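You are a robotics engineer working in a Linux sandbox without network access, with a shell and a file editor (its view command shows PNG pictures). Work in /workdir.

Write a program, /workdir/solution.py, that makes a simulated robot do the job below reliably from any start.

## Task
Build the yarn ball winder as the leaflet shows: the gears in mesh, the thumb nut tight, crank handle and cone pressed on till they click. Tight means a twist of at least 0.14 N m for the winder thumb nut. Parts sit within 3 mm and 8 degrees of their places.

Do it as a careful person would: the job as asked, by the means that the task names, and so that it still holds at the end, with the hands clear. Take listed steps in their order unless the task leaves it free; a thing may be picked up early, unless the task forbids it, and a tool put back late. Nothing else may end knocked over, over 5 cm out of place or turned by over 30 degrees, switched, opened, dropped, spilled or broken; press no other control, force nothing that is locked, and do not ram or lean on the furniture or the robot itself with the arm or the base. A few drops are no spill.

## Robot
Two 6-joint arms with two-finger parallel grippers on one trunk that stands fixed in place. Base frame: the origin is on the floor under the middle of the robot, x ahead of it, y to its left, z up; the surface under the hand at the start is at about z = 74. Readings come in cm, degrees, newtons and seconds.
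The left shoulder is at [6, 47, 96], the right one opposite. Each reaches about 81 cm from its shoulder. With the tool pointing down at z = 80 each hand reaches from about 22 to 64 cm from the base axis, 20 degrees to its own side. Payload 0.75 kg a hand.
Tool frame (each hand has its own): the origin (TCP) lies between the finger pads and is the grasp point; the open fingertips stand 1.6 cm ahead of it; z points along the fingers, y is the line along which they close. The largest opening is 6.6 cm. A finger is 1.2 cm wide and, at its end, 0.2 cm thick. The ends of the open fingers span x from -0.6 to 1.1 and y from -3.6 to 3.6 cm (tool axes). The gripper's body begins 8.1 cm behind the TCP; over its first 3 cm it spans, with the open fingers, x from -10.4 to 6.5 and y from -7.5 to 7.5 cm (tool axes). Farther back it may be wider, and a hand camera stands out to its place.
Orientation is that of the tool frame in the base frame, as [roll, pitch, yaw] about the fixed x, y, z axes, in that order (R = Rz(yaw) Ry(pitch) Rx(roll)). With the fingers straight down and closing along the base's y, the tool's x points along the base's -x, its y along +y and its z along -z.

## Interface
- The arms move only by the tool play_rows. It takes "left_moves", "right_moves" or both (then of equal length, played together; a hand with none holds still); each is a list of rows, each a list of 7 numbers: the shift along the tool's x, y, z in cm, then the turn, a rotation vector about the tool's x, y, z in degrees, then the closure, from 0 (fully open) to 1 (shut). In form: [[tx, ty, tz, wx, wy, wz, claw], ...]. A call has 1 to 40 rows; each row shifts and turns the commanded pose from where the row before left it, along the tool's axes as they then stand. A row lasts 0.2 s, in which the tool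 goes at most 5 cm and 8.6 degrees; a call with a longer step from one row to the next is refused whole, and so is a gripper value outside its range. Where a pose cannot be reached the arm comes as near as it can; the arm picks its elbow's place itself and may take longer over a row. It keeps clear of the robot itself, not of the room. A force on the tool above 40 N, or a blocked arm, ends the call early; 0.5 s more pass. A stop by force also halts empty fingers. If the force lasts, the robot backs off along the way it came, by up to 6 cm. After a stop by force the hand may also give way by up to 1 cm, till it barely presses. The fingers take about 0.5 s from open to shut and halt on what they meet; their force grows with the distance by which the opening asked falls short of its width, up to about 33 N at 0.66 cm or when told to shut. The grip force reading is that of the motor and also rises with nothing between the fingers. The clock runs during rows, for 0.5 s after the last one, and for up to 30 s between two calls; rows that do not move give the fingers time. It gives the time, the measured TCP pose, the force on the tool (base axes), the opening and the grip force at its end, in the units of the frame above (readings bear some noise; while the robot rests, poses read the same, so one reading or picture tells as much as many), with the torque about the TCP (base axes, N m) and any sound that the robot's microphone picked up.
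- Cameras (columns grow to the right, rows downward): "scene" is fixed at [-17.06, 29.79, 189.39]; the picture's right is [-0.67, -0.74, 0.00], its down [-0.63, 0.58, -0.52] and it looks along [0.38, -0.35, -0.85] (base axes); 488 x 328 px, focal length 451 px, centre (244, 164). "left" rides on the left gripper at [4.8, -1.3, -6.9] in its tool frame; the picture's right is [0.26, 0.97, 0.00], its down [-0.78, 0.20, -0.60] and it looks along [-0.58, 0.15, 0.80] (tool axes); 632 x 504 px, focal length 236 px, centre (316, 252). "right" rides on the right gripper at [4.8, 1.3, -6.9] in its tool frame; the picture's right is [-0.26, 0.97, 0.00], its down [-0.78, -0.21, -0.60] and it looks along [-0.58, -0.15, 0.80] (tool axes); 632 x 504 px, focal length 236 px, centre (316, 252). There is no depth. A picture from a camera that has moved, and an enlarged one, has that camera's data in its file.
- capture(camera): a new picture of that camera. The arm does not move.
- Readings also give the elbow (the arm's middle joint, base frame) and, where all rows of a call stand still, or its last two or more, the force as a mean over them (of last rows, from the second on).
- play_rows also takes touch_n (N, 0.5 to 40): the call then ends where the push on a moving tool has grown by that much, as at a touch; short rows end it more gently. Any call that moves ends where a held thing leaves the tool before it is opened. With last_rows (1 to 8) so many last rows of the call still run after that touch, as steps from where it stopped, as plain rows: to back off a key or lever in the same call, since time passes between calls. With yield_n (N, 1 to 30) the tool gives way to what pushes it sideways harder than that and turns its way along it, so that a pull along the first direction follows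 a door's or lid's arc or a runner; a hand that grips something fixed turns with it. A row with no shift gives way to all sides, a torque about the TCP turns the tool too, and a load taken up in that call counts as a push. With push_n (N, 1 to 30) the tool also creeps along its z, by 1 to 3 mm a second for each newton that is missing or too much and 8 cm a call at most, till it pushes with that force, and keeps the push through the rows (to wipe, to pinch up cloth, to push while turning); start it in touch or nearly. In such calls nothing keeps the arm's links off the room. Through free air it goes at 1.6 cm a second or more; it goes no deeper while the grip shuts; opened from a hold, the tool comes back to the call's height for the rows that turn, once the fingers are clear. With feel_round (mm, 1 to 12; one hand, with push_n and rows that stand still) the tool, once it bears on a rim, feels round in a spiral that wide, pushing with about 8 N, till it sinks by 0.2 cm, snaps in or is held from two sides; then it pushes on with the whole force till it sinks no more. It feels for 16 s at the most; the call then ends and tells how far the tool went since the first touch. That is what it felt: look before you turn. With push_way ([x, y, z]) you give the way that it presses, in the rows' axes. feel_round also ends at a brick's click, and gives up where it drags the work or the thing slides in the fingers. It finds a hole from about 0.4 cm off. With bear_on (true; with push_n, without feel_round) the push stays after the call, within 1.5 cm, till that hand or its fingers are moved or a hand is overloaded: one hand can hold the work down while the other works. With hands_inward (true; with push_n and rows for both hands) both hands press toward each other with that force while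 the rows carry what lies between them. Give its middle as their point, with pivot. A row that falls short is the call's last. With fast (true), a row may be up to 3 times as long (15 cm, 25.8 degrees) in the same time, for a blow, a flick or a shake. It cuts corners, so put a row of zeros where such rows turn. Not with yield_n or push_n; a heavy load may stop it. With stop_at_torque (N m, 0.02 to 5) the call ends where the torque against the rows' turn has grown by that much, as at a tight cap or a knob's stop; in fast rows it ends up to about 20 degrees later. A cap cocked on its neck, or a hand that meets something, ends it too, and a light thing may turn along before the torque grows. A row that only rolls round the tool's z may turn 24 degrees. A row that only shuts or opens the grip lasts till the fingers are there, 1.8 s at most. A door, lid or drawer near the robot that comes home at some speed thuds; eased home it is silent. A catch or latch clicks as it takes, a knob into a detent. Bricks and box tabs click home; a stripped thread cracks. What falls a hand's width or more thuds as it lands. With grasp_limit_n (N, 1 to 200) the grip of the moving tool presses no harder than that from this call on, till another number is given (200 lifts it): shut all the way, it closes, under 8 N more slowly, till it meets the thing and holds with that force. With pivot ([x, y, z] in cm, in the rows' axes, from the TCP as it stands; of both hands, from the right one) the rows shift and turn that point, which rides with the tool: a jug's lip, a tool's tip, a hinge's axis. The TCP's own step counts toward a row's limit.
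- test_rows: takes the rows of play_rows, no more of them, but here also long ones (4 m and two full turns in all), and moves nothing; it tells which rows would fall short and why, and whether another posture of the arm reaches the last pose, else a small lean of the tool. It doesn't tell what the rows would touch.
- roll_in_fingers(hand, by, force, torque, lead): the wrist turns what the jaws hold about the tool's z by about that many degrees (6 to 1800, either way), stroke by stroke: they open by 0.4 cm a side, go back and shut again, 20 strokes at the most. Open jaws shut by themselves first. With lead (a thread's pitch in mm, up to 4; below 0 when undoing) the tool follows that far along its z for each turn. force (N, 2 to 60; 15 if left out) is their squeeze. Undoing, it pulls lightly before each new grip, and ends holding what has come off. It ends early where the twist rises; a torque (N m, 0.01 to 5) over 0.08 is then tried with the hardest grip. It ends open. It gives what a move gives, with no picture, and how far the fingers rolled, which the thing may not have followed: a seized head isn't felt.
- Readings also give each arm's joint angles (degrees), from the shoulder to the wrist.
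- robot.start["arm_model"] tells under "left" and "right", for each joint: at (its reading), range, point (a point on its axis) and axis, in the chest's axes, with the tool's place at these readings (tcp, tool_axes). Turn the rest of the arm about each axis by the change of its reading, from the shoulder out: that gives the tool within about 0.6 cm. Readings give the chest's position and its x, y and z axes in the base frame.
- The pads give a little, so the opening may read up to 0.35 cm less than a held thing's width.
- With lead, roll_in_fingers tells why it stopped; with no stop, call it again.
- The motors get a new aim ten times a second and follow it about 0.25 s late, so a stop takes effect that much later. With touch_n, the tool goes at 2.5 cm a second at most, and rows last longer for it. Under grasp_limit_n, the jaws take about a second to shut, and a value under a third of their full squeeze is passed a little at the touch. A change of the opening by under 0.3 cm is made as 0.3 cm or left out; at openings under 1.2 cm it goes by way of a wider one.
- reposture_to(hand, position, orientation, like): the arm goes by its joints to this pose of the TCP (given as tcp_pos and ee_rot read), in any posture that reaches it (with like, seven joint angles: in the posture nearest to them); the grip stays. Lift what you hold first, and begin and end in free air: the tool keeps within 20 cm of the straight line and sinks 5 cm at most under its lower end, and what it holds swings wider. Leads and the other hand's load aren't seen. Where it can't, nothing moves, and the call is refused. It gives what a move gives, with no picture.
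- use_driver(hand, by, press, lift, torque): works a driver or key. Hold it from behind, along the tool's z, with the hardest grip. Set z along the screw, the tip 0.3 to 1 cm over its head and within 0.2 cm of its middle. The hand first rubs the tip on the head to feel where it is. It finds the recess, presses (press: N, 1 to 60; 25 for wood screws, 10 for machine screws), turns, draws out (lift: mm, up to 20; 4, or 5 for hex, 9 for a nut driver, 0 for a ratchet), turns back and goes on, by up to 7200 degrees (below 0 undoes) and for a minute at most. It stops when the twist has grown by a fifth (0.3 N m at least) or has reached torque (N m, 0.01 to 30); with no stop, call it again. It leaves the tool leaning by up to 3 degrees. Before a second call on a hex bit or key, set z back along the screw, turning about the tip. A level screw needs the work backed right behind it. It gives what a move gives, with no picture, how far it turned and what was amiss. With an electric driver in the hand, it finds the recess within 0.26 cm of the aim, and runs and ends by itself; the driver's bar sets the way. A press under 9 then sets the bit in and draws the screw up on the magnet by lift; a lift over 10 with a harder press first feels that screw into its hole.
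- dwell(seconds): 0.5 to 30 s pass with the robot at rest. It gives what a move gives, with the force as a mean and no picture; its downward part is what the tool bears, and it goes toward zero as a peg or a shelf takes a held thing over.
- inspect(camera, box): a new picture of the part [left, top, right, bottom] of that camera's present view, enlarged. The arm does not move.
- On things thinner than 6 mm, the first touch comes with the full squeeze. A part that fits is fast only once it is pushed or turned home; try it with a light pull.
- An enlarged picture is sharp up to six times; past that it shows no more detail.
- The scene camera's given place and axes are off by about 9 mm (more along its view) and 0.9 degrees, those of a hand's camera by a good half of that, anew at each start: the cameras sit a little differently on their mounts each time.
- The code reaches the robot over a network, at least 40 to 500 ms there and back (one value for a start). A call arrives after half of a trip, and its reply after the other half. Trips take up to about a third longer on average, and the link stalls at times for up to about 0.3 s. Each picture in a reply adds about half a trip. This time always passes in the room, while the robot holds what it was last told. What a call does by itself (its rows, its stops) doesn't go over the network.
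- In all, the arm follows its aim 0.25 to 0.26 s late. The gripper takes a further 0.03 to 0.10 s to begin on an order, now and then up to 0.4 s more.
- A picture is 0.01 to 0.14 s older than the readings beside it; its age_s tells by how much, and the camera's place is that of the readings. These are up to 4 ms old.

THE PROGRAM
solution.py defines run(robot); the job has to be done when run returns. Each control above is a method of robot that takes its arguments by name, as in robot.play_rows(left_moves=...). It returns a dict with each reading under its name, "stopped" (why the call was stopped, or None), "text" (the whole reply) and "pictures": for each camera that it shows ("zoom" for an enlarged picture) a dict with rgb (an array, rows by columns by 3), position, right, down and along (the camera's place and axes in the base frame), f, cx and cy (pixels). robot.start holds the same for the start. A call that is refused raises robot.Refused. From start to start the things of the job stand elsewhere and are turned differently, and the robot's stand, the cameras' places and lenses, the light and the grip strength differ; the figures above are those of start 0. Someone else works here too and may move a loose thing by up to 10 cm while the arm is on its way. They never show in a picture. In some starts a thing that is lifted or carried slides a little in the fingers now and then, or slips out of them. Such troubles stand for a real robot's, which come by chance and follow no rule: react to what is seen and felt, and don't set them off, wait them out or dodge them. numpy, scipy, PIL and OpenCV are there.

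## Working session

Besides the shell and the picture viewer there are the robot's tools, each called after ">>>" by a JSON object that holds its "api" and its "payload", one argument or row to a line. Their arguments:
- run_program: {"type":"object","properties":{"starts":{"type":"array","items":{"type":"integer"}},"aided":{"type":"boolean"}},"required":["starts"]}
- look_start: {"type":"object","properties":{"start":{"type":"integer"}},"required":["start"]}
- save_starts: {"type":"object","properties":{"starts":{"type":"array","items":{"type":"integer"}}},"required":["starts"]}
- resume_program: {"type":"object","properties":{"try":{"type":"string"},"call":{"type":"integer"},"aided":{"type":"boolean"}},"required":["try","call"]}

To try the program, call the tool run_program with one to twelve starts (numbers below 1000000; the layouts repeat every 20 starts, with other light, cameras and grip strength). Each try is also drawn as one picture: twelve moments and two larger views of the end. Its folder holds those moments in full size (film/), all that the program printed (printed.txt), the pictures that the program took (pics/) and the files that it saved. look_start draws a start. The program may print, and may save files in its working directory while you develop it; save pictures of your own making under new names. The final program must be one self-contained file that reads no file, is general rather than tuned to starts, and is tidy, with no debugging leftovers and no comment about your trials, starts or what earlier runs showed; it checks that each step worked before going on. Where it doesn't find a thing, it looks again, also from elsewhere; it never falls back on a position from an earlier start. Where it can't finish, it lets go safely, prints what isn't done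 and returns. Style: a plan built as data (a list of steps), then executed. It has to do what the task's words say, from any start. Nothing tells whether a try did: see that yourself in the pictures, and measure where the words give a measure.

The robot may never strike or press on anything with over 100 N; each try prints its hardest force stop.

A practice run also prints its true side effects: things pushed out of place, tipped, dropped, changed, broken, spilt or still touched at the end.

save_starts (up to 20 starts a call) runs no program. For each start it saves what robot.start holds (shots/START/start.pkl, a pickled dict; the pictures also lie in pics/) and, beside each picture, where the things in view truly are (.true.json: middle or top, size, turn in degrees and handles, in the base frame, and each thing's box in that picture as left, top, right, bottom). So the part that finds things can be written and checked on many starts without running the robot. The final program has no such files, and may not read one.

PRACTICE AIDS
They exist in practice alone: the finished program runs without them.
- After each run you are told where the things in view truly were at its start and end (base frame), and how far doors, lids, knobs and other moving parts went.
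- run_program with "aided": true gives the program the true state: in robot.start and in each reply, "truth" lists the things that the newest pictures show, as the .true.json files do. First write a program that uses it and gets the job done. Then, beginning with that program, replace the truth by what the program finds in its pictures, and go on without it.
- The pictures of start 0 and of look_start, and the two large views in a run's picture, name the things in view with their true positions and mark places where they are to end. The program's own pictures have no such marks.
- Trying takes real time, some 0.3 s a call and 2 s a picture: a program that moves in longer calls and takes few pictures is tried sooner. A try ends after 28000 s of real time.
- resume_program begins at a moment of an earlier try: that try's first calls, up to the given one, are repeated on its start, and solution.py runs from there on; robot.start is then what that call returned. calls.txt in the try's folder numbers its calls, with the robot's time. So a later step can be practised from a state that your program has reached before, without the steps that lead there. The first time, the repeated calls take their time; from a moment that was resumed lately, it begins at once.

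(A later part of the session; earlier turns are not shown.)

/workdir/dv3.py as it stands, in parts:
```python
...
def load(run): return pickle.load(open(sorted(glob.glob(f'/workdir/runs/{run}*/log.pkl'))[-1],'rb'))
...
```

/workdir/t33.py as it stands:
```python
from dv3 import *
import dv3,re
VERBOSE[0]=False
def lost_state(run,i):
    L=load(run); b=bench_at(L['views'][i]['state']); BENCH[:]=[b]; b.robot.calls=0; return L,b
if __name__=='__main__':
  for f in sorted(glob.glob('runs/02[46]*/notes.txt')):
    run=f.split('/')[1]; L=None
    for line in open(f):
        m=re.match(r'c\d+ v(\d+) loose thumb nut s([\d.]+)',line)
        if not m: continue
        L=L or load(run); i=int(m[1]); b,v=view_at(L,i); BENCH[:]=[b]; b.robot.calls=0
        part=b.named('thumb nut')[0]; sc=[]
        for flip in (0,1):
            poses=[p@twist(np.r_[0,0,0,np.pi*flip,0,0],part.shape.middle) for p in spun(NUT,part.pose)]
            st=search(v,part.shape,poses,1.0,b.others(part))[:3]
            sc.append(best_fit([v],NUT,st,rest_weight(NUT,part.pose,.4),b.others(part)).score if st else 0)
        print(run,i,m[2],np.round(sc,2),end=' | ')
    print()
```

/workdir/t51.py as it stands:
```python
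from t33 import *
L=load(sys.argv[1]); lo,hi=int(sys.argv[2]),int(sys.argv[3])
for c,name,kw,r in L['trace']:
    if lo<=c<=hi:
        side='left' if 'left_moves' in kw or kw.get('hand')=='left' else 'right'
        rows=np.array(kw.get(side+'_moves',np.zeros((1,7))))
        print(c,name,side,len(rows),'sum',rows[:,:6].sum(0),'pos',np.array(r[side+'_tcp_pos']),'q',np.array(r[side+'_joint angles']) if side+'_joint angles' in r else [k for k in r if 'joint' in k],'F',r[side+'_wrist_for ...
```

>>> {"api": "run_program", "payload": {
  "starts": [55,56,57,58,59,60]
}}

```text
start 55: the program ran to its end; ended at 1858 s after 766 calls; force stops 0; side effects: none; picture: runs/031_start55/film.png
truly, at the start (base frame, cm): brass spacer middle [54.1, 14.1, 74.5], turned -81.0 degrees; brass spacer middle [22.2, 4.8, 74.5], turned -1.0 degrees; large gear middle [44.0, -36.6, 75.7], turned -120.0 degrees; small gear middle [27.4, -8.6, 76.0], turned 129.0 degrees; yarn guide middle [49.3, 2.0, 80.0], turned -63.0 degrees; winder thumb nut middle [20.8, -28.3, 74.6], turned -110.0 degrees; crank handle middle [51.4, 21.6, 74.9], turned -56.0 degrees; winding cone middle [46.1, -20.8, 76.6], turned 89.0 degrees; safety pin box middle [42.5, 29.0, 74.8], turned -97.0 degrees; parts holder middle [50.6, -0.7, 75.6], turned -63.0 degrees; teal mailer right inner wall middle [32.8, 37.7, 74.1], turned to 0.0 degrees (shut 90.0, open 0.0); teal mailer right wall top middle [32.8, 41.4, 74.1], turned to 0.0 degrees (shut 90.0, open 0.0); teal mailer right outer wall middle [32.8, 45.2, 74.1], turned to 0.0 degrees (shut 90.0, open 0.0); teal mailer right front ear middle [23.1, 46.1, 74.1], turned to -0.0 degrees (shut 90.0, open 0.0); teal mailer right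 back ear middle [42.5, 46.1, 74.1], turned to 0.0 degrees (shut 90.0, open 0.0)
truly, at the end (base frame, cm): brass spacer middle [38.2, -18.7, 76.5], turned -160.0 degrees; large gear middle [38.2, -18.7, 78.7], turned -84.0 degrees; small gear middle [38.2, -9.5, 79.0], turned 89.0 degrees; yarn guide middle [38.2, -1.3, 80.2], turned -90.0 degrees; winder thumb nut middle [38.2, -18.7, 80.6], turned -133.0 degrees; crank handle middle [38.7, -23.1, 80.7], turned 15.0 degrees; winding cone middle [38.2, -9.5, 83.8], turned -106.0 degrees; teal mailer right inner wall middle [32.8, 37.7, 74.1], turned to 0.0 degrees (shut 90.0, open 0.0); teal mailer right wall top middle [32.8, 41.4, 74.1], turned to 0.0 degrees (shut 90.0, open 0.0); teal mailer right front ear middle [23.1, 46.1, 74.1], turned to -0.0 degrees (shut 90.0, open 0.0); teal mailer right outer wall middle [32.8, 45.2, 74.1], turned to 0.0 degrees (shut 90.0, open 0.0); safety pin box middle [42.5, 29.0, 74.8], turned -97.0 degrees; teal mailer right back ear middle [42.5, 46.1, 74.1], turned to 0.0 degrees (shut 90.0, open 0.0); teal mailer front wall middle [23.0, 59.0, 74.1], turned to 0.0 degrees (shut 90.0, open 0.0); teal mailer middle [32.8, 59.0, 74.1], turned -90.0 degrees; teal mailer right lid wing middle [52.4, 47.2, 74.1], turned to 0.0 degrees (shut 90.0, open 0.0)
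truly, parts that move: teal mailer right inner wall turns from 90 (shut) to 0 (open) degrees: 0 at the start, 0 to 0 on the way, 0 at the end; teal mailer right wall top turns from 90 (shut) to 0 (open) degrees: 0 at the start, 0 to 0 on the way, 0 at the end; teal mailer right outer wall turns from 90 (shut) to 0 (open) degrees: 0 at the start, 0 to 0 on the way, 0 at the end; teal mailer right front ear turns from 90 (shut) to 0 (open) degrees: -0 at the start, -0 to -0 on the way, -0 at the end; teal mailer right back ear turns from 90 (shut) to 0 (open) degrees: 0 at the start, 0 to 0 on the way, 0 at the end; teal mailer front wall turns from 90 (shut) to 0 (open) degrees: 0 at the start, 0 to 0 on the way, 0 at the end; teal mailer right lid wing turns from 90 (shut) to 0 (open) degrees: 0 at the start, 0 to 0 on the way, 0 at the end
['dropped spacer', 'the held thing left the tool; the comman', 'the spacer lies otherwise than it did', 'the large gear is not where it was', 'dropped thumb ', 'dropped cone', ''] LEFT 0 calls 766 views 244 cpu 333 MB 458

start 56: the program ran to its end; ended at 1166 s after 625 calls; force stops 0; side effects: none; picture: runs/031_start56/film.png
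truly, at the start (base frame, cm): brass spacer middle [31.0, -37.3, 74.5], turned -18.0 degrees; large gear middle [52.6, -41.3, 75.7], turned -123.0 degrees; small gear middle [31.4, -2.2, 76.0], turned 18.0 degrees; yarn guide middle [45.4, 10.3, 80.0], turned -111.0 degrees; winder thumb nut middle [33.8, -22.1, 74.6], turned 155.0 degrees; crank handle middle [33.5, -11.2, 74.9], turned -149.0 degrees; winding cone middle [33.0, -51.8, 76.6], turned 19.0 degrees; parts holder middle [44.4, 7.5, 75.6], turned -111.0 degrees; safety pin box middle [47.5, 24.0, 74.8], turned -97.0 degrees
truly, at the end (base frame, cm): brass spacer middle [43.2, -14.5, 76.5], turned 13.0 degrees; large gear middle [43.2, -23.7, 78.7], turned -82.0 degrees; small gear middle [43.2, -14.5, 79.0], turned -19.0 degrees; yarn guide middle [43.2, -6.3, 80.2], turned -90.0 degrees; winder thumb nut middle [43.2, -23.7, 80.6], turned 151.0 degrees; crank handle middle [43.8, -28.0, 80.7], turned -103.0 degrees; winding cone middle [43.2, -14.5, 83.8], turned 136.0 degrees; teal mailer right front ear middle [28.1, 41.1, 74.1], turned to -0.0 degrees (shut 90.0, open 0.0); teal mailer right inner wall middle [37.8, 32.7, 74.1], turned to 0.0 degrees (shut 90.0, open 0.0); teal mailer right wall top middle [37.8, 36.4, 74.1], turned to 0.0 degrees (shut 90.0, open 0.0); teal mailer right outer wall middle [37.8, 40.2, 74.1], turned to 0.0 degrees (shut 90.0, open 0.0); teal mailer front wall middle [28.0, 54.0, 74.1], turned to 0.0 degrees (shut 90.0, open 0.0); safety pin box middle [47.5, 24.0, 74.8], turned -97.0 degrees; teal mailer right back ear middle [47.5, 41.1, 74.1], turned to 0.0 degrees (shut 90.0, open 0.0); teal mailer middle [37.8, 54.0, 74.1], turned -90.0 degrees; teal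 mailer back wall middle [47.7, 54.0, 74.1], turned to -0.0 degrees (shut 90.0, open 0.0)
truly, parts that move: teal mailer right front ear turns from 90 (shut) to 0 (open) degrees: -0 at the start, -0 to -0 on the way, -0 at the end; teal mailer right inner wall turns from 90 (shut) to 0 (open) degrees: 0 at the start, 0 to 0 on the way, 0 at the end; teal mailer right wall top turns from 90 (shut) to 0 (open) degrees: 0 at the start, 0 to 0 on the way, 0 at the end; teal mailer right outer wall turns from 90 (shut) to 0 (open) degrees: 0 at the start, 0 to 0 on the way, 0 at the end; teal mailer front wall turns from 90 (shut) to 0 (open) degrees: 0 at the start, 0 to 0 on the way, 0 at the end; teal mailer right back ear turns from 90 (shut) to 0 (open) degrees: 0 at the start, 0 to 0 on the way, 0 at the end; teal mailer back wall turns from 90 (shut) to 0 (open) degrees: -0 at the start, -0 to -0 on the way, -0 at the end; teal mailer right lid wing turns from 90 (shut) to 0 (open) degrees: 0 at the start, 0 to 0 on the way, 0 at the end
['dropped thumb ', 'dropped crank ', 'dropped yarn g', ''] LEFT 0 calls 625 views 199 cpu 243 MB 459

start 57: the program ran to its end; ended at 1633 s after 722 calls; force stops 0; side effects: none; picture: runs/031_start57/film.png
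truly, at the start (base frame, cm): brass spacer middle [45.0, -13.6, 74.5], turned -132.0 degrees; brass spacer middle [63.0, -4.6, 74.5], turned 19.0 degrees; large gear middle [56.2, -39.0, 75.7], turned -6.0 degrees; small gear middle [38.9, 12.9, 76.0], turned -163.0 degrees; yarn guide middle [63.1, 10.3, 80.0], turned -98.0 degrees; winder thumb nut middle [36.9, -4.6, 74.6], turned 92.0 degrees; crank handle middle [38.1, -13.8, 74.9], turned -117.0 degrees; winding cone middle [35.8, -23.2, 76.6], turned -166.0 degrees; parts holder middle [62.7, 7.3, 75.6], turned -98.0 degrees; safety pin box middle [57.5, 29.0, 74.8], turned -97.0 degrees; teal mailer right inner wall middle [47.8, 37.7, 74.1], turned to 0.0 degrees (shut 90.0, open 0.0)
truly, at the end (base frame, cm): brass spacer middle [53.2, -9.5, 76.5], turned -132.0 degrees; brass spacer middle [53.2, -18.7, 76.5], turned -21.0 degrees; large gear middle [53.2, -18.7, 78.7], turned 22.0 degrees; small gear middle [53.2, -9.5, 79.0], turned 157.0 degrees; yarn guide middle [53.2, -1.3, 80.2], turned -89.0 degrees; winder thumb nut middle [53.2, -18.7, 80.5], turned 71.0 degrees; crank handle middle [57.3, -17.1, 80.7], turned 123.0 degrees; winding cone middle [53.2, -9.5, 83.8], turned 96.0 degrees; teal mailer right front ear middle [38.1, 46.1, 74.1], turned to -0.0 degrees (shut 90.0, open 0.0); teal mailer right inner wall middle [47.8, 37.7, 74.1], turned to 0.0 degrees (shut 90.0, open 0.0); teal mailer right wall top middle [47.8, 41.4, 74.1], turned to 0.0 degrees (shut 90.0, open 0.0); teal mailer right outer wall middle [47.8, 45.2, 74.1], turned to 0.0 degrees (shut 90.0, open 0.0); teal mailer front wall middle [38.0, 59.0, 74.1], turned to 0.0 degrees (shut 90.0, open 0.0); safety pin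 box middle [57.5, 29.0, 74.8], turned -97.0 degrees
truly, parts that move: teal mailer right inner wall turns from 90 (shut) to 0 (open) degrees: 0 at the start, 0 to 0 on the way, 0 at the end; teal mailer right front ear turns from 90 (shut) to 0 (open) degrees: -0 at the start, -0 to -0 on the way, -0 at the end; teal mailer right wall top turns from 90 (shut) to 0 (open) degrees: 0 at the start, 0 to 0 on the way, 0 at the end; teal mailer right outer wall turns from 90 (shut) to 0 (open) degrees: 0 at the start, 0 to 0 on the way, 0 at the end; teal mailer front wall turns from 90 (shut) to 0 (open) degrees: 0 at the start, 0 to 0 on the way, 0 at the end; teal mailer right back ear turns from 90 (shut) to 0 (open) degrees: 0 at the start, 0 to 0 on the way, 0 at the end; teal mailer right lid wing turns from 90 (shut) to 0 (open) degrees: 0 at the start, 0 to 0 on the way, 0 at the end
['dropped spacer', 'dropped small ', 'dropped thumb ', 'dropped cone', 'the right arm cannot reach that far', 'the right arm cannot reach that far', 'the right arm cannot reach that far', 'the right arm cannot reach that far', 'dropped yarn g', 'the left arm cannot reach that far', 'the yarn guide is not where it was', ''] LEFT 0 calls 722 views 227 cpu 511 MB 520

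start 58: the program ran to its end; ended at 1412 s after 691 calls; force stops 1, the hardest at 40 N; side effects: none; picture: runs/031_start58/film.png
truly, at the start (base frame, cm): brass spacer middle [29.3, -32.0, 74.5], turned -23.0 degrees; brass spacer middle [28.4, 13.4, 74.5], turned 59.0 degrees; large gear middle [48.8, -38.3, 75.7], turned 145.0 degrees; small gear middle [33.6, 21.5, 76.0], turned 66.0 degrees; yarn guide middle [45.8, 14.8, 80.0], turned -62.0 degrees; winder thumb nut middle [30.4, -12.8, 74.6], turned 6.0 degrees; crank handle middle [53.6, -9.6, 74.9], turned 65.0 degrees; winding cone middle [55.7, -15.9, 76.5], turned 50.0 degrees; parts holder middle [47.2, 12.1, 75.6], turned -62.0 degrees; safety pin box middle [47.5, 29.0, 74.8], turned -97.0 degrees; leaflet middle [74.6, -11.5, 87.3], turned -89.0 degrees; teal mailer right inner wall middle [37.8, 37.7, 74.1], turned to 0.0 degrees (shut 90.0, open 0.0)
truly, at the end (base frame, cm): brass spacer middle [43.2, -18.7, 76.5], turned 88.0 degrees; large gear middle [43.2, -18.7, 78.7], turned 166.0 degrees; small gear middle [43.2, -9.5, 79.0], turned 83.0 degrees; yarn guide middle [43.2, -1.3, 80.2], turned -91.0 degrees; winder thumb nut middle [43.2, -18.7, 80.6], turned -8.0 degrees; crank handle middle [39.0, -17.6, 80.7], turned -167.0 degrees; winding cone middle [43.2, -9.5, 83.8], turned 149.0 degrees; teal mailer right inner wall middle [37.8, 37.7, 74.1], turned to 0.0 degrees (shut 90.0, open 0.0); teal mailer right front ear middle [28.1, 46.1, 74.1], turned to -0.0 degrees (shut 90.0, open 0.0); teal mailer right wall top middle [37.8, 41.4, 74.1], turned to 0.0 degrees (shut 90.0, open 0.0); teal mailer right outer wall middle [37.8, 45.2, 74.1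], turned to 0.0 degrees (shut 90.0, open 0.0); safety pin box middle [47.5, 29.0, 74.8], turned -97.0 degrees; teal mailer right back ear middle [47.5, 46.1, 74.1], turned to 0.0 degrees (shut 90.0, open 0.0); teal mailer front wall middle [28.0, 59.0, 74.1], turned to 0.0 degrees (shut 90.0, open 0.0); parts holder middle [47.1, 12.2, 75.6], turned -62.0 degrees; teal mailer middle [37.8, 59.0, 74.1], turned -90.0 degrees
truly, parts that move: teal mailer right inner wall turns from 90 (shut) to 0 (open) degrees: 0 at the start, 0 to 0 on the way, 0 at the end; teal mailer right front ear turns from 90 (shut) to 0 (open) degrees: -0 at the start, -0 to -0 on the way, -0 at the end; teal mailer right wall top turns from 90 (shut) to 0 (open) degrees: 0 at the start, 0 to 0 on the way, 0 at the end; teal mailer right outer wall turns from 90 (shut) to 0 (open) degrees: 0 at the start, 0 to 0 on the way, 0 at the end; teal mailer right back ear turns from 90 (shut) to 0 (open) degrees: 0 at the start, 0 to 0 on the way, 0 at the end; teal mailer front wall turns from 90 (shut) to 0 (open) degrees: 0 at the start, 0 to 0 on the way, 0 at the end; teal mailer right lid wing turns from 90 (shut) to 0 (open) degrees: 0 at the start, 0 to 0 on the way, 0 at the end
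['dropped spacer', 'dropped large ', 'dropped small ', 'dropped thumb ', 'the force on the tool passed its limit a', 'dropped crank ', ''] LEFT 0 calls 691 views 220 cpu 295 MB 458

start 59: the program ran to its end; ended at 1654 s after 733 calls; force stops 0; side effects: none; picture: runs/031_start59/film.png
truly, at the start (base frame, cm): brass spacer middle [40.9, 13.7, 74.5], turned 8.0 degrees; brass spacer middle [34.6, -22.4, 74.5], turned -149.0 degrees; large gear middle [64.4, -38.4, 75.7], turned -145.0 degrees; small gear middle [30.7, 6.3, 76.0], turned -43.0 degrees; yarn guide middle [50.7, 14.3, 80.0], turned -98.0 degrees; winder thumb nut middle [32.3, -5.4, 74.6], turned -50.0 degrees; crank handle middle [33.0, 17.1, 74.9], turned 121.0 degrees; winding cone middle [30.5, -44.2, 76.6], turned -92.0 degrees; parts holder middle [50.3, 11.3, 75.6], turned -98.0 degrees; safety pin box middle [47.5, 29.0, 74.8], turned -97.0 degrees; teal mailer right inner wall middle [37.8, 37.7, 74.1], turned to 0.0 degrees (shut 90.0, open 0.0); leaflet middle [67.6, -2.2, 87.3], turned -86.0 degrees; teal mailer right wall top middle [37.8, 41.4, 74.1], turned to 0.0 degrees (shut 90.0, open 0.0)
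truly, at the end (base frame, cm): brass spacer middle [43.2, -18.7, 76.5], turned -32.0 degrees; brass spacer middle [43.2, -9.5, 76.5], turned -142.0 degrees; large gear middle [43.2, -18.7, 78.7], turned -100.0 degrees; small gear middle [43.2, -9.5, 79.0], turned -78.0 degrees; yarn guide middle [43.2, -1.3, 80.2], turned -88.0 degrees; winder thumb nut middle [43.2, -18.7, 80.5], turned -62.0 degrees; crank handle middle [42.4, -23.0, 80.7], turned 14.0 degrees; winding cone middle [43.2, -9.5, 83.8], turned 109.0 degrees; teal mailer right inner wall middle [37.8, 37.7, 74.1], turned to 0.0 degrees (shut 90.0, open 0.0); teal mailer right front ear middle [28.1, 46.1, 74.1], turned to -0.0 degrees (shut 90.0, open 0.0); teal mailer right wall top middle [37.8, 41.4, 74.1], turned to 0.0 degrees (shut 90.0, open 0.0); teal mailer right outer wall middle [37.8, 45.2, 74.1], turned to 0.0 degrees (shut 90.0, open 0.0); safety pin box middle [47.5, 29.0, 74.8], turned -97.0 degrees; teal mailer right back ear middle [47.5, 46.1, 74.1], turned to 0.0 degrees (shut 90.0, open 0.0); teal mailer front wall middle [28.0, 59.0, 74.1], turned to 0.0 degrees (shut 90.0, open 0.0); teal mailer middle [37.8, 59.0, 74.1], turned -90.0 degrees
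truly, parts that move: teal mailer right inner wall turns from 90 (shut) to 0 (open) degrees: 0 at the start, 0 to 0 on the way, 0 at the end; teal mailer right wall top turns from 90 (shut) to 0 (open) degrees: 0 at the start, 0 to 0 on the way, 0 at the end; teal mailer right front ear turns from 90 (shut) to 0 (open) degrees: -0 at the start, -0 to -0 on the way, -0 at the end; teal mailer right outer wall turns from 90 (shut) to 0 (open) degrees: 0 at the start, 0 to 0 on the way, 0 at the end; teal mailer right back ear turns from 90 (shut) to 0 (open) degrees: 0 at the start, 0 to 0 on the way, 0 at the end; teal mailer front wall turns from 90 (shut) to 0 (open) degrees: 0 at the start, 0 to 0 on the way, 0 at the end; teal mailer right lid wing turns from 90 (shut) to 0 (open) degrees: 0 at the start, 0 to 0 on the way, 0 at the end
['the held thing left the tool; the comman', 'the spacer is not where it was', 'dropped spacer', 'dropped large ', 'dropped cone', 'the arm was blocked (upper arm on someth', 'dropped yarn g', 'the left arm cannot reach that far', ''] LEFT 0 calls 733 views 211 cpu 340 MB 459

start 60: the program ran to its end; ended at 1430 s after 605 calls; force stops 1, the hardest at 40 N; side effects: none; picture: runs/031_start60/film.png
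truly, at the start (base frame, cm): brass spacer middle [31.8, 10.5, 74.5], turned 23.0 degrees; brass spacer middle [22.8, -25.4, 74.5], turned 44.0 degrees; large gear middle [38.0, -42.6, 75.7], turned 104.0 degrees; small gear middle [49.3, -2.7, 76.0], turned 87.0 degrees; yarn guide middle [45.2, 13.0, 80.0], turned -90.0 degrees; crank handle middle [40.6, -4.2, 76.9], turned -117.0 degrees; winding cone middle [52.4, -18.5, 76.6], turned -33.0 degrees; parts holder middle [45.2, 10.0, 75.6], turned -90.0 degrees; safety pin box middle [42.5, 29.0, 74.8], turned -97.0 degrees; teal mailer right inner wall middle [32.8, 37.7, 74.1], turned to 0.0 degrees (shut 90.0, open 0.0); leaflet middle [67.1, -6.3, 87.3], turned -90.0 degrees; teal mailer right wall top middle [32.8, 41.4, 74.1], turned to 0.0 degrees (shut 90.0, open 0.0); teal mailer right outer wall middle [32.8, 45.2, 74.1], turned to 0.0 degrees (shut 90.0, open 0.0)
truly, at the end (base frame, cm): brass spacer middle [38.0, -18.6, 81.2], turned 93.0 degrees; brass spacer middle [38.2, -9.5, 76.5], turned 1.0 degrees; large gear middle [38.0, -42.6, 75.7], turned 104.0 degrees; small gear middle [52.5, -19.3, 76.0], turned 127.0 degrees; yarn guide middle [45.2, 13.0, 80.0], turned -90.0 degrees; winder thumb nut middle [21.4, -6.6, 74.6], turned -87.0 degrees; crank handle middle [25.5, -14.8, 76.4], turned 57.0 degrees; winding cone middle [55.2, -37.9, 78.6], turned -64.0 degrees; teal mailer right inner wall middle [32.8, 37.7, 74.1], turned to 0.0 degrees (shut 90.0, open 0.0); teal mailer right wall top middle [32.8, 41.4, 74.1], turned to 0.0 degrees (shut 90.0, open 0.0); teal mailer right outer wall middle [32.8, 45.2, 74.1], turned to 0.0 degrees (shut 90.0, open 0.0); safety pin box middle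 [42.5, 29.0, 74.8], turned -97.0 degrees; teal mailer right front ear middle [23.1, 46.1, 74.1], turned to -0.0 degrees (shut 90.0, open 0.0); teal mailer right back ear middle [42.5, 46.1, 74.1], turned to 0.0 degrees (shut 90.0, open 0.0); teal mailer front wall middle [23.0, 59.0, 74.1], turned to 0.0 degrees (shut 90.0, open 0.0); teal mailer middle [32.8, 59.0, 74.1], turned -90.0 degrees
truly, parts that move: teal mailer right inner wall turns from 90 (shut) to 0 (open) degrees: 0 at the start, 0 to 0 on the way, 0 at the end; teal mailer right wall top turns from 90 (shut) to 0 (open) degrees: 0 at the start, 0 to 0 on the way, 0 at the end; teal mailer right outer wall turns from 90 (shut) to 0 (open) degrees: 0 at the start, 0 to 0 on the way, 0 at the end; teal mailer right front ear turns from 90 (shut) to 0 (open) degrees: -0 at the start, -0 to -0 on the way, -0 at the end; teal mailer right back ear turns from 90 (shut) to 0 (open) degrees: 0 at the start, 0 to 0 on the way, 0 at the end; teal mailer front wall turns from 90 (shut) to 0 (open) degrees: 0 at the start, 0 to 0 on the way, 0 at the end; teal mailer right lid wing turns from 90 (shut) to 0 (open) degrees: 0 at the start, 0 to 0 on the way, 0 at the end; teal mailer back wall turns from 90 (shut) to 0 (open) degrees: -0 at the start, -0 to -0 on the way, -0 at the end
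['dropped spacer', 'the force on the tool passed its limit a', 'the spacer is nowhere to be seen', 'dropped crank ', 'the spacer does not get to its place', 'dropped small ', 'the cone is not where it was', 'dropped cone', 'there is no way to move the spacer', 'the spacer is not where it was', ''] LEFT 7 calls 605 views 175 cpu 635 MB 537
```

```bash
cd /workdir && cat > ev.sh <<'E'
#!/bin/bash
# ev.sh run from to -> events
grep -E "STEP|SETBACK|found|move |DROP" /workdir/runs/$1*/notes.txt | sed -n "/${2:-STEP}/,/${3:-zzzz}/p" | sed 's/  */ /g;s/\[ /[/g;s/ \]/]/g;s/move //' | cut -c1-${4:-150}
E
chmod +x ev.sh; ./ev.sh 031_start60 "STEP spacer on the thr" | head -24; echo; ./ev.sh 031_start58 "STEP thumb" "STEP crank" 200; echo;  ./ev.sh 031_start59 "STEP cone" zzz 220; echo; ./ev.sh 031_start57 "STEP cone"
```

```text
c107 v42 STEP spacer on the threaded axle
c107 v42 spacer right take seat 16 16 1.45 3.50 [31.9 10.96 74.5] [38.89 -17.92 75.78] 0
c119 v45 spacer right held seat 14 16 0.85 3.40 [31.77 10.71 75.06] [38.89 -17.92 75.78] 0
c122 v45 DROP spacer [38.76 -17.96 84.43]
c122 v45 SETBACK dropped spacer
c132 v46 SETBACK the right arm stopped in row 21 (right hand): the force on the tool passed its limit at 40 N (the readings are from after the stop); 
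c182 v61 SETBACK the spacer is nowhere to be seen
c232 v76 found spacer 0.63 [42.54 -0.79 75.39] 79.47
c232 v76 crank handle right take table 0 0 12.44 3.22 [26.19 0.44 76.41] [26. -14.5 74.] 0
c244 v79 crank handle right held table 2 1 12.30 2.90 [25.93 0.17 77.27] [26. -14.5 74.] 0
c247 v79 DROP crank handle [26.21 -3.15 76.58]
c247 v79 SETBACK dropped crank 
c250 v79 crank handle right held table 4 1 12.25 2.90 [26.04 -3.72 77.27] [26. -14.5 74.] 0
c258 v81 crank handle right take table 0 0 12.20 3.22 [26.19 -14.35 76.59] [26. -14.5 74.] 0
c268 v84 crank handle right held table 1 1 12.13 2.90 [26.13 -14.59 78.03] [26. -14.5 74.] 0
c276 v86 crank handle right take table 0 0 12.20 3.22 [26.07 -14.4 76.34] [26. -14.5 74.] 0
c286 v89 crank handle right held table 0 1 12.13 2.90 [26.15 -14.67 78.07] [26. -14.5 74.] 0
c294 v91 crank handle right take table 0 0 12.20 3.22 [26.15 -14.33 76.34] [26. -14.5 74.] 0
c305 v94 crank handle right held table 0 1 12.13 2.90 [26.19 -14.55 78.11] [26. -14.5 74.] 0
c313 v96 crank handle right take table 1 0 12.21 3.22 [25.98 -14.46 76.64] [26. -14.5 74.] 0
c323 v99 crank handle right held table 0 1 12.13 2.90 [25.93 -14.6 78.1] [26. -14.5 74.] 0
c331 v101 crank handle right take table 0 0 12.20 3.22 [26.22 -14.36 76.26] [26. -14.5 74.] 0
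c341 v104 crank handle right held table 1 0 12.13 2.90 [26.04 -14.71 78.12] [26. -14.5 74.] 0
c349 v106 crank handle right take table 0 0 12.20 3.22 [26.02 -14.26 76.31] [26. -14.5 74.] 0

c298 v105 STEP thumb nut screwed on tight
c298 v105 thumb nut right take seat 0 0 0.11 4.10 [31.5 -12.3 74.61] [44.22 -18.26 79.77] 0
c308 v108 thumb nut right held seat 0 0 0.07 4.00 [31.46 -12.21 76.21] [44.22 -18.26 79.77] 0
c311 v108 DROP thumb nut [31.54 -12.02 82.49]
c311 v108 SETBACK dropped thumb 
c318 v108 SETBACK the right arm stopped in row 19 (right hand): the force on the tool passed its limit at 40 N (the readings are from after the stop); the commanded pos
c343 v115 found thumb nut 0.97 [31.77 -11.86 74.61] 0.00
c343 v115 thumb nut right take seat 0 0 0.11 4.10 [31.77 -11.86 74.61] [44.22 -18.26 79.77] 0
c356 v118 thumb nut right held seat 1 1 0.07 3.90 [31.51 -12.11 76.21] [44.22 -18.26 79.77] 0
c450 v144 STEP crank handle pressed on to the large gear's pin

c444 v140 STEP cone pressed on to the small gear
c444 v140 cone right take table 53 52 2.65 4.72 [30.09 -44.41 76.49] [33.5 -47. 74.] 0
c454 v143 cone right held table 54 51 1.32 4.60 [29.83 -44.45 78.26] [38.5 -47. 74.] 0
c457 v143 DROP cone [29.04 -46.92 83.36]
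c457 v143 SETBACK dropped cone
c467 v144 SETBACK the right arm stopped in row 24 (right hand): the arm was blocked (upper arm on something outside); the commanded pose is now the measured one
c491 v151 found cone 0.91 [25.48 -35.03 76.49] 102.00
c491 v151 cone right take table 10 4 4.81 4.72 [25.48 -35.03 76.49] [45.68 -50.77 77.42] 102
c502 v154 cone right held table 10 2 4.57 4.30 [25.73 -34.7 78.43] [45.68 -50.77 77.42] 102
c510 v156 cone right take table 51 52 2.15 4.72 [43.35 -47.08 76.57] [43.5 -47. 74.] 0
c520 v159 cone right held table 50 51 1.20 4.60 [43.16 -46.95 77.95] [43.5 -47. 74.] 0
c529 v161 cone right take seat 8 8 0.30 4.72 [43.78 -46.83 78.49] [43.32 -9.9 79.16] 0
c541 v164 cone right held seat 8 8 0.23 4.80 [43.68 -46.82 80.09] [43.32 -9.9 79.16] 0
c575 v174 STEP yarn guide in its slot
c575 v174 yarn guide left take seat 16 16 1.03 3.20 [51.18 13.69 79.75] [43.52 -1.72 76.01] 0
c586 v177 yarn guide left held seat 16 17 0.89 3.20 [51.01 13.84 81.95] [43.52 -1.72 76.01] 0
c589 v177 DROP yarn guide [50.85 13.86 85.63]
c589 v177 SETBACK dropped yarn g
c592 v177 yarn guide left held seat 14 17 0.89 3.20 [50.53 14.2 87.52] [43.52 -1.72 76.01] 0
c685 v195 SETBACK the left arm cannot reach that far
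c688 v195 yarn guide left held table 122 31 10.88 3.20 [47.33 1.45 87.55] [39.59 12.57 74.8] 90
c699 v197 yarn guide left take seat 40 53 6.80 3.20 [36.27 11.08 74.62] [43.37 -1.88 75.9] 1
c710 v200 yarn guide left held seat 38 52 6.04 3.20 [36.67 11.36 77.69] [43.37 -1.88 75.9] 1

c448 v148 STEP cone pressed on to the small gear
c448 v148 cone right take table 51 52 2.71 4.72 [35.52 -23.08 76.49] [43.5 -37. 74.] 0
c460 v151 cone right held table 50 51 1.77 4.50 [35.46 -23.33 78.23] [43.5 -37. 74.] 0
c469 v153 cone right take seat 8 8 0.72 4.72 [43.58 -36.96 78.59] [53.08 -9.59 79.23] 0
c479 v156 cone right held seat 8 8 0.72 4.80 [43.68 -36.9 80.31] [53.08 -9.59 79.23] 0
c482 v156 DROP cone [43.68 -36.61 88.34]
c482 v156 SETBACK dropped cone
c493 v158 found cone 0.93 [43.74 -36.64 78.45] 0.00
c493 v158 cone right take seat 8 8 0.72 4.72 [43.74 -36.64 78.45] [53.08 -9.59 79.23] 0
c503 v161 cone right held seat 8 8 0.67 4.70 [43.52 -36.73 79.81] [53.08 -9.59 79.23] 0
c529 v173 SETBACK the right arm cannot reach that far
c531 v173 SETBACK the right arm cannot reach that far
c533 v173 SETBACK the right arm cannot reach that far
c535 v173 SETBACK the right arm cannot reach that far
c538 v173 cone right held table 3 1 1.20 4.70 [52.92 -9.67 86.49] [53.5 -39.5 74.] 0
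c548 v175 cone right take seat 8 8 0.64 4.72 [53.61 -39.52 78.69] [53.06 -9.62 79.22] 0
c560 v178 cone right held seat 8 8 0.65 4.70 [53.61 -39.66 80.1] [53.06 -9.62 79.22] 0
c595 v190 STEP yarn guide in its slot
c595 v190 yarn guide left take seat 40 40 5.87 3.20 [63.15 10.18 79.75] [53.19 -1.38 76.06] 0
c609 v193 yarn guide left held seat 41 41 4.40 2.80 [62.84 10.26 82.45] [53.19 -1.38 76.06] 0
c612 v193 DROP yarn guide [53.07 -1.51 83.2]
c612 v193 SETBACK dropped yarn g
c615 v193 yarn guide left held seat 41 41 4.38 2.80 [53.29 -1.88 87.09] [53.19 -1.38 76.06] 0
c618 v195 SETBACK the left arm cannot reach that far
c621 v195 yarn guide left held table 42 15 9.66 2.80 [53.25 -1.47 85.53] [41. 10.5 75.6] 0
c630 v197 yarn guide right take seat 32 32 3.67 3.20 [40.9 10.68 79.67] [53.11 -1.36 75.94] 0
c635 v198 SETBACK the yarn guide is not where it was
c643 v200 found holder 0.98 [62.48 7.12 75.6] 0.00
c692 v215 found yarn guide 0.71 [41.76 12.1 75.] 90.00
c692 v215 yarn guide left take seat 44 46 5.70 3.20 [41.76 12.1 75.] [53.11 -1.36 75.94] 0
c704 v218 yarn guide left held seat 44 46 4.51 2.80 [41.16 12.47 77.94] [53.11 -1.36 75.94] 0
```

```bash
cd /workdir && python t51.py 031_start60 129 133 | cut -c1-260; python t51.py 031_start58 316 319 | cut -c1-260; python t51.py 031_start59 463 468 | cut -c1-260; python - <<'E'
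import pickle
for run,c0 in (('031_start60',131),('031_start58',317),('031_start59',466)):
    L=pickle.load(open(f'/workdir/runs/{run}/log.pkl','rb'))
    for c,n,kw,r in L['trace']:
        if c==c0: print(run,r['right_elbow'],r['right_ee_rot'],r['right_tcp_pos'])
E
```

```text
129 play_rows right 2 sum [0. 0. 0. 0. 0. 0.] pos [ 37.02 -20.31 106.45] q [42.1 12.4  0.  73.1 -2.9 98.2  0.5] F [0.0, -0.7, -5.2] None 
131 play_rows right 26 sum [ 18.263   0.929   2.437  -0.018 -48.048   1.819] pos [ 26.74 -29.65  96.8 ] q [ 46.6 -35.1   0.  146.6 -16.2  34.6  20. ] F [5.5, 3.9, 0.8] stopped in row 21 (right hand): the force on the tool passed its limit at 40 N (the readings
132 reposture_to right 1 sum [0. 0. 0. 0. 0. 0.] pos [ 26.8  -29.75  96.76] q [ 46.6 -34.9   0.  146.6 -16.8  34.7  20.8] F [2.5, -0.8, 2.1] None 
133 reposture_to right 1 sum [0. 0. 0. 0. 0. 0.] pos [ 26.78 -29.79  96.67] q [ 46.7 -34.9   0.  146.7 -16.8  34.7  20.8] F [1.3, 0.0, 1.7] None 
316 play_rows right 16 sum [-0.574 -0.297 -8.155 -0.148 -0.199  1.014] pos [ 31.51 -13.01  91.66] q [55.2 18.9  0.  92.4 -4.6 71.1 76. ] F [0.7, 1.4, -6.9] None 
317 play_rows right 22 sum [ 14.624  -7.716  -8.972 -24.059 -26.4   -88.324] pos [ 20.7  -26.76  93.49] q [ 43.3 -37.2   0.  156.2  30.7  27.2 -39.7] F [5.0, 4.6, -6.3] stopped in row 19 (right hand): the force on the tool passed its limit at 40 N (the reading
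318 reposture_to right 1 sum [0. 0. 0. 0. 0. 0.] pos [ 20.59 -26.77  93.44] q [ 43.2 -37.2   0.  156.2  30.9  27.6 -40.4] F [1.5, 1.0, 4.0] None 
319 reposture_to right 1 sum [0. 0. 0. 0. 0. 0.] pos [ 20.58 -26.8   93.37] q [ 43.2 -37.1   0.  156.3  30.9  27.5 -40.3] F [1.3, 0.9, 0.8] None 
463 play_rows right 16 sum [  1.618  11.737 -12.1    37.715  -4.597  57.956] pos [ 30.99 -44.29 105.48] q [ 15.5 -16.2   0.  109.2 -11.7  94.2 -43.4] F [7.2, 2.6, 2.2] None 
464 play_rows right 2 sum [0. 0. 0. 0. 0. 0.] pos [ 30.99 -44.31 105.47] q [ 15.5 -16.2   0.  109.3 -11.8  94.2 -43.3] F [7.9, 1.4, 3.1] None 
466 play_rows right 33 sum [ 10.112  13.728   4.355   4.112 -32.917  95.624] pos [ 13.17 -39.01  98.73] q [101.6 -32.8   0.  144.2 -26.2 102.2 111. ] F [-5.2, -0.7, -3.0] stopped in row 24 (right hand): the arm was blocked (upper arm on something outside); the
467 reposture_to right 1 sum [0. 0. 0. 0. 0. 0.] pos [ 13.15 -38.98  98.72] q [101.6 -32.7   0.  144.1 -26.2 102.1 110.9] F [-1.1, 2.0, 3.5] None 
468 reposture_to right 1 sum [0. 0. 0. 0. 0. 0.] pos [ 13.16 -38.99  98.71] q [101.6 -32.7   0.  144.2 -26.2 102.1 111. ] F [-0.8, 1.5, 3.2] None 
031_start60 [-2.5, -56.02, 124.0] [-175.5, 35.8, -141.4] [26.74, -29.65, 96.8]
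031_start58 [-3.82, -56.21, 123.49] [175.7, 39.1, -121.8] [20.7, -26.76, 93.49]
031_start59 [8.3, -58.01, 124.42] [-154.7, 35.2, -179.1] [13.17, -39.01, 98.73]
```

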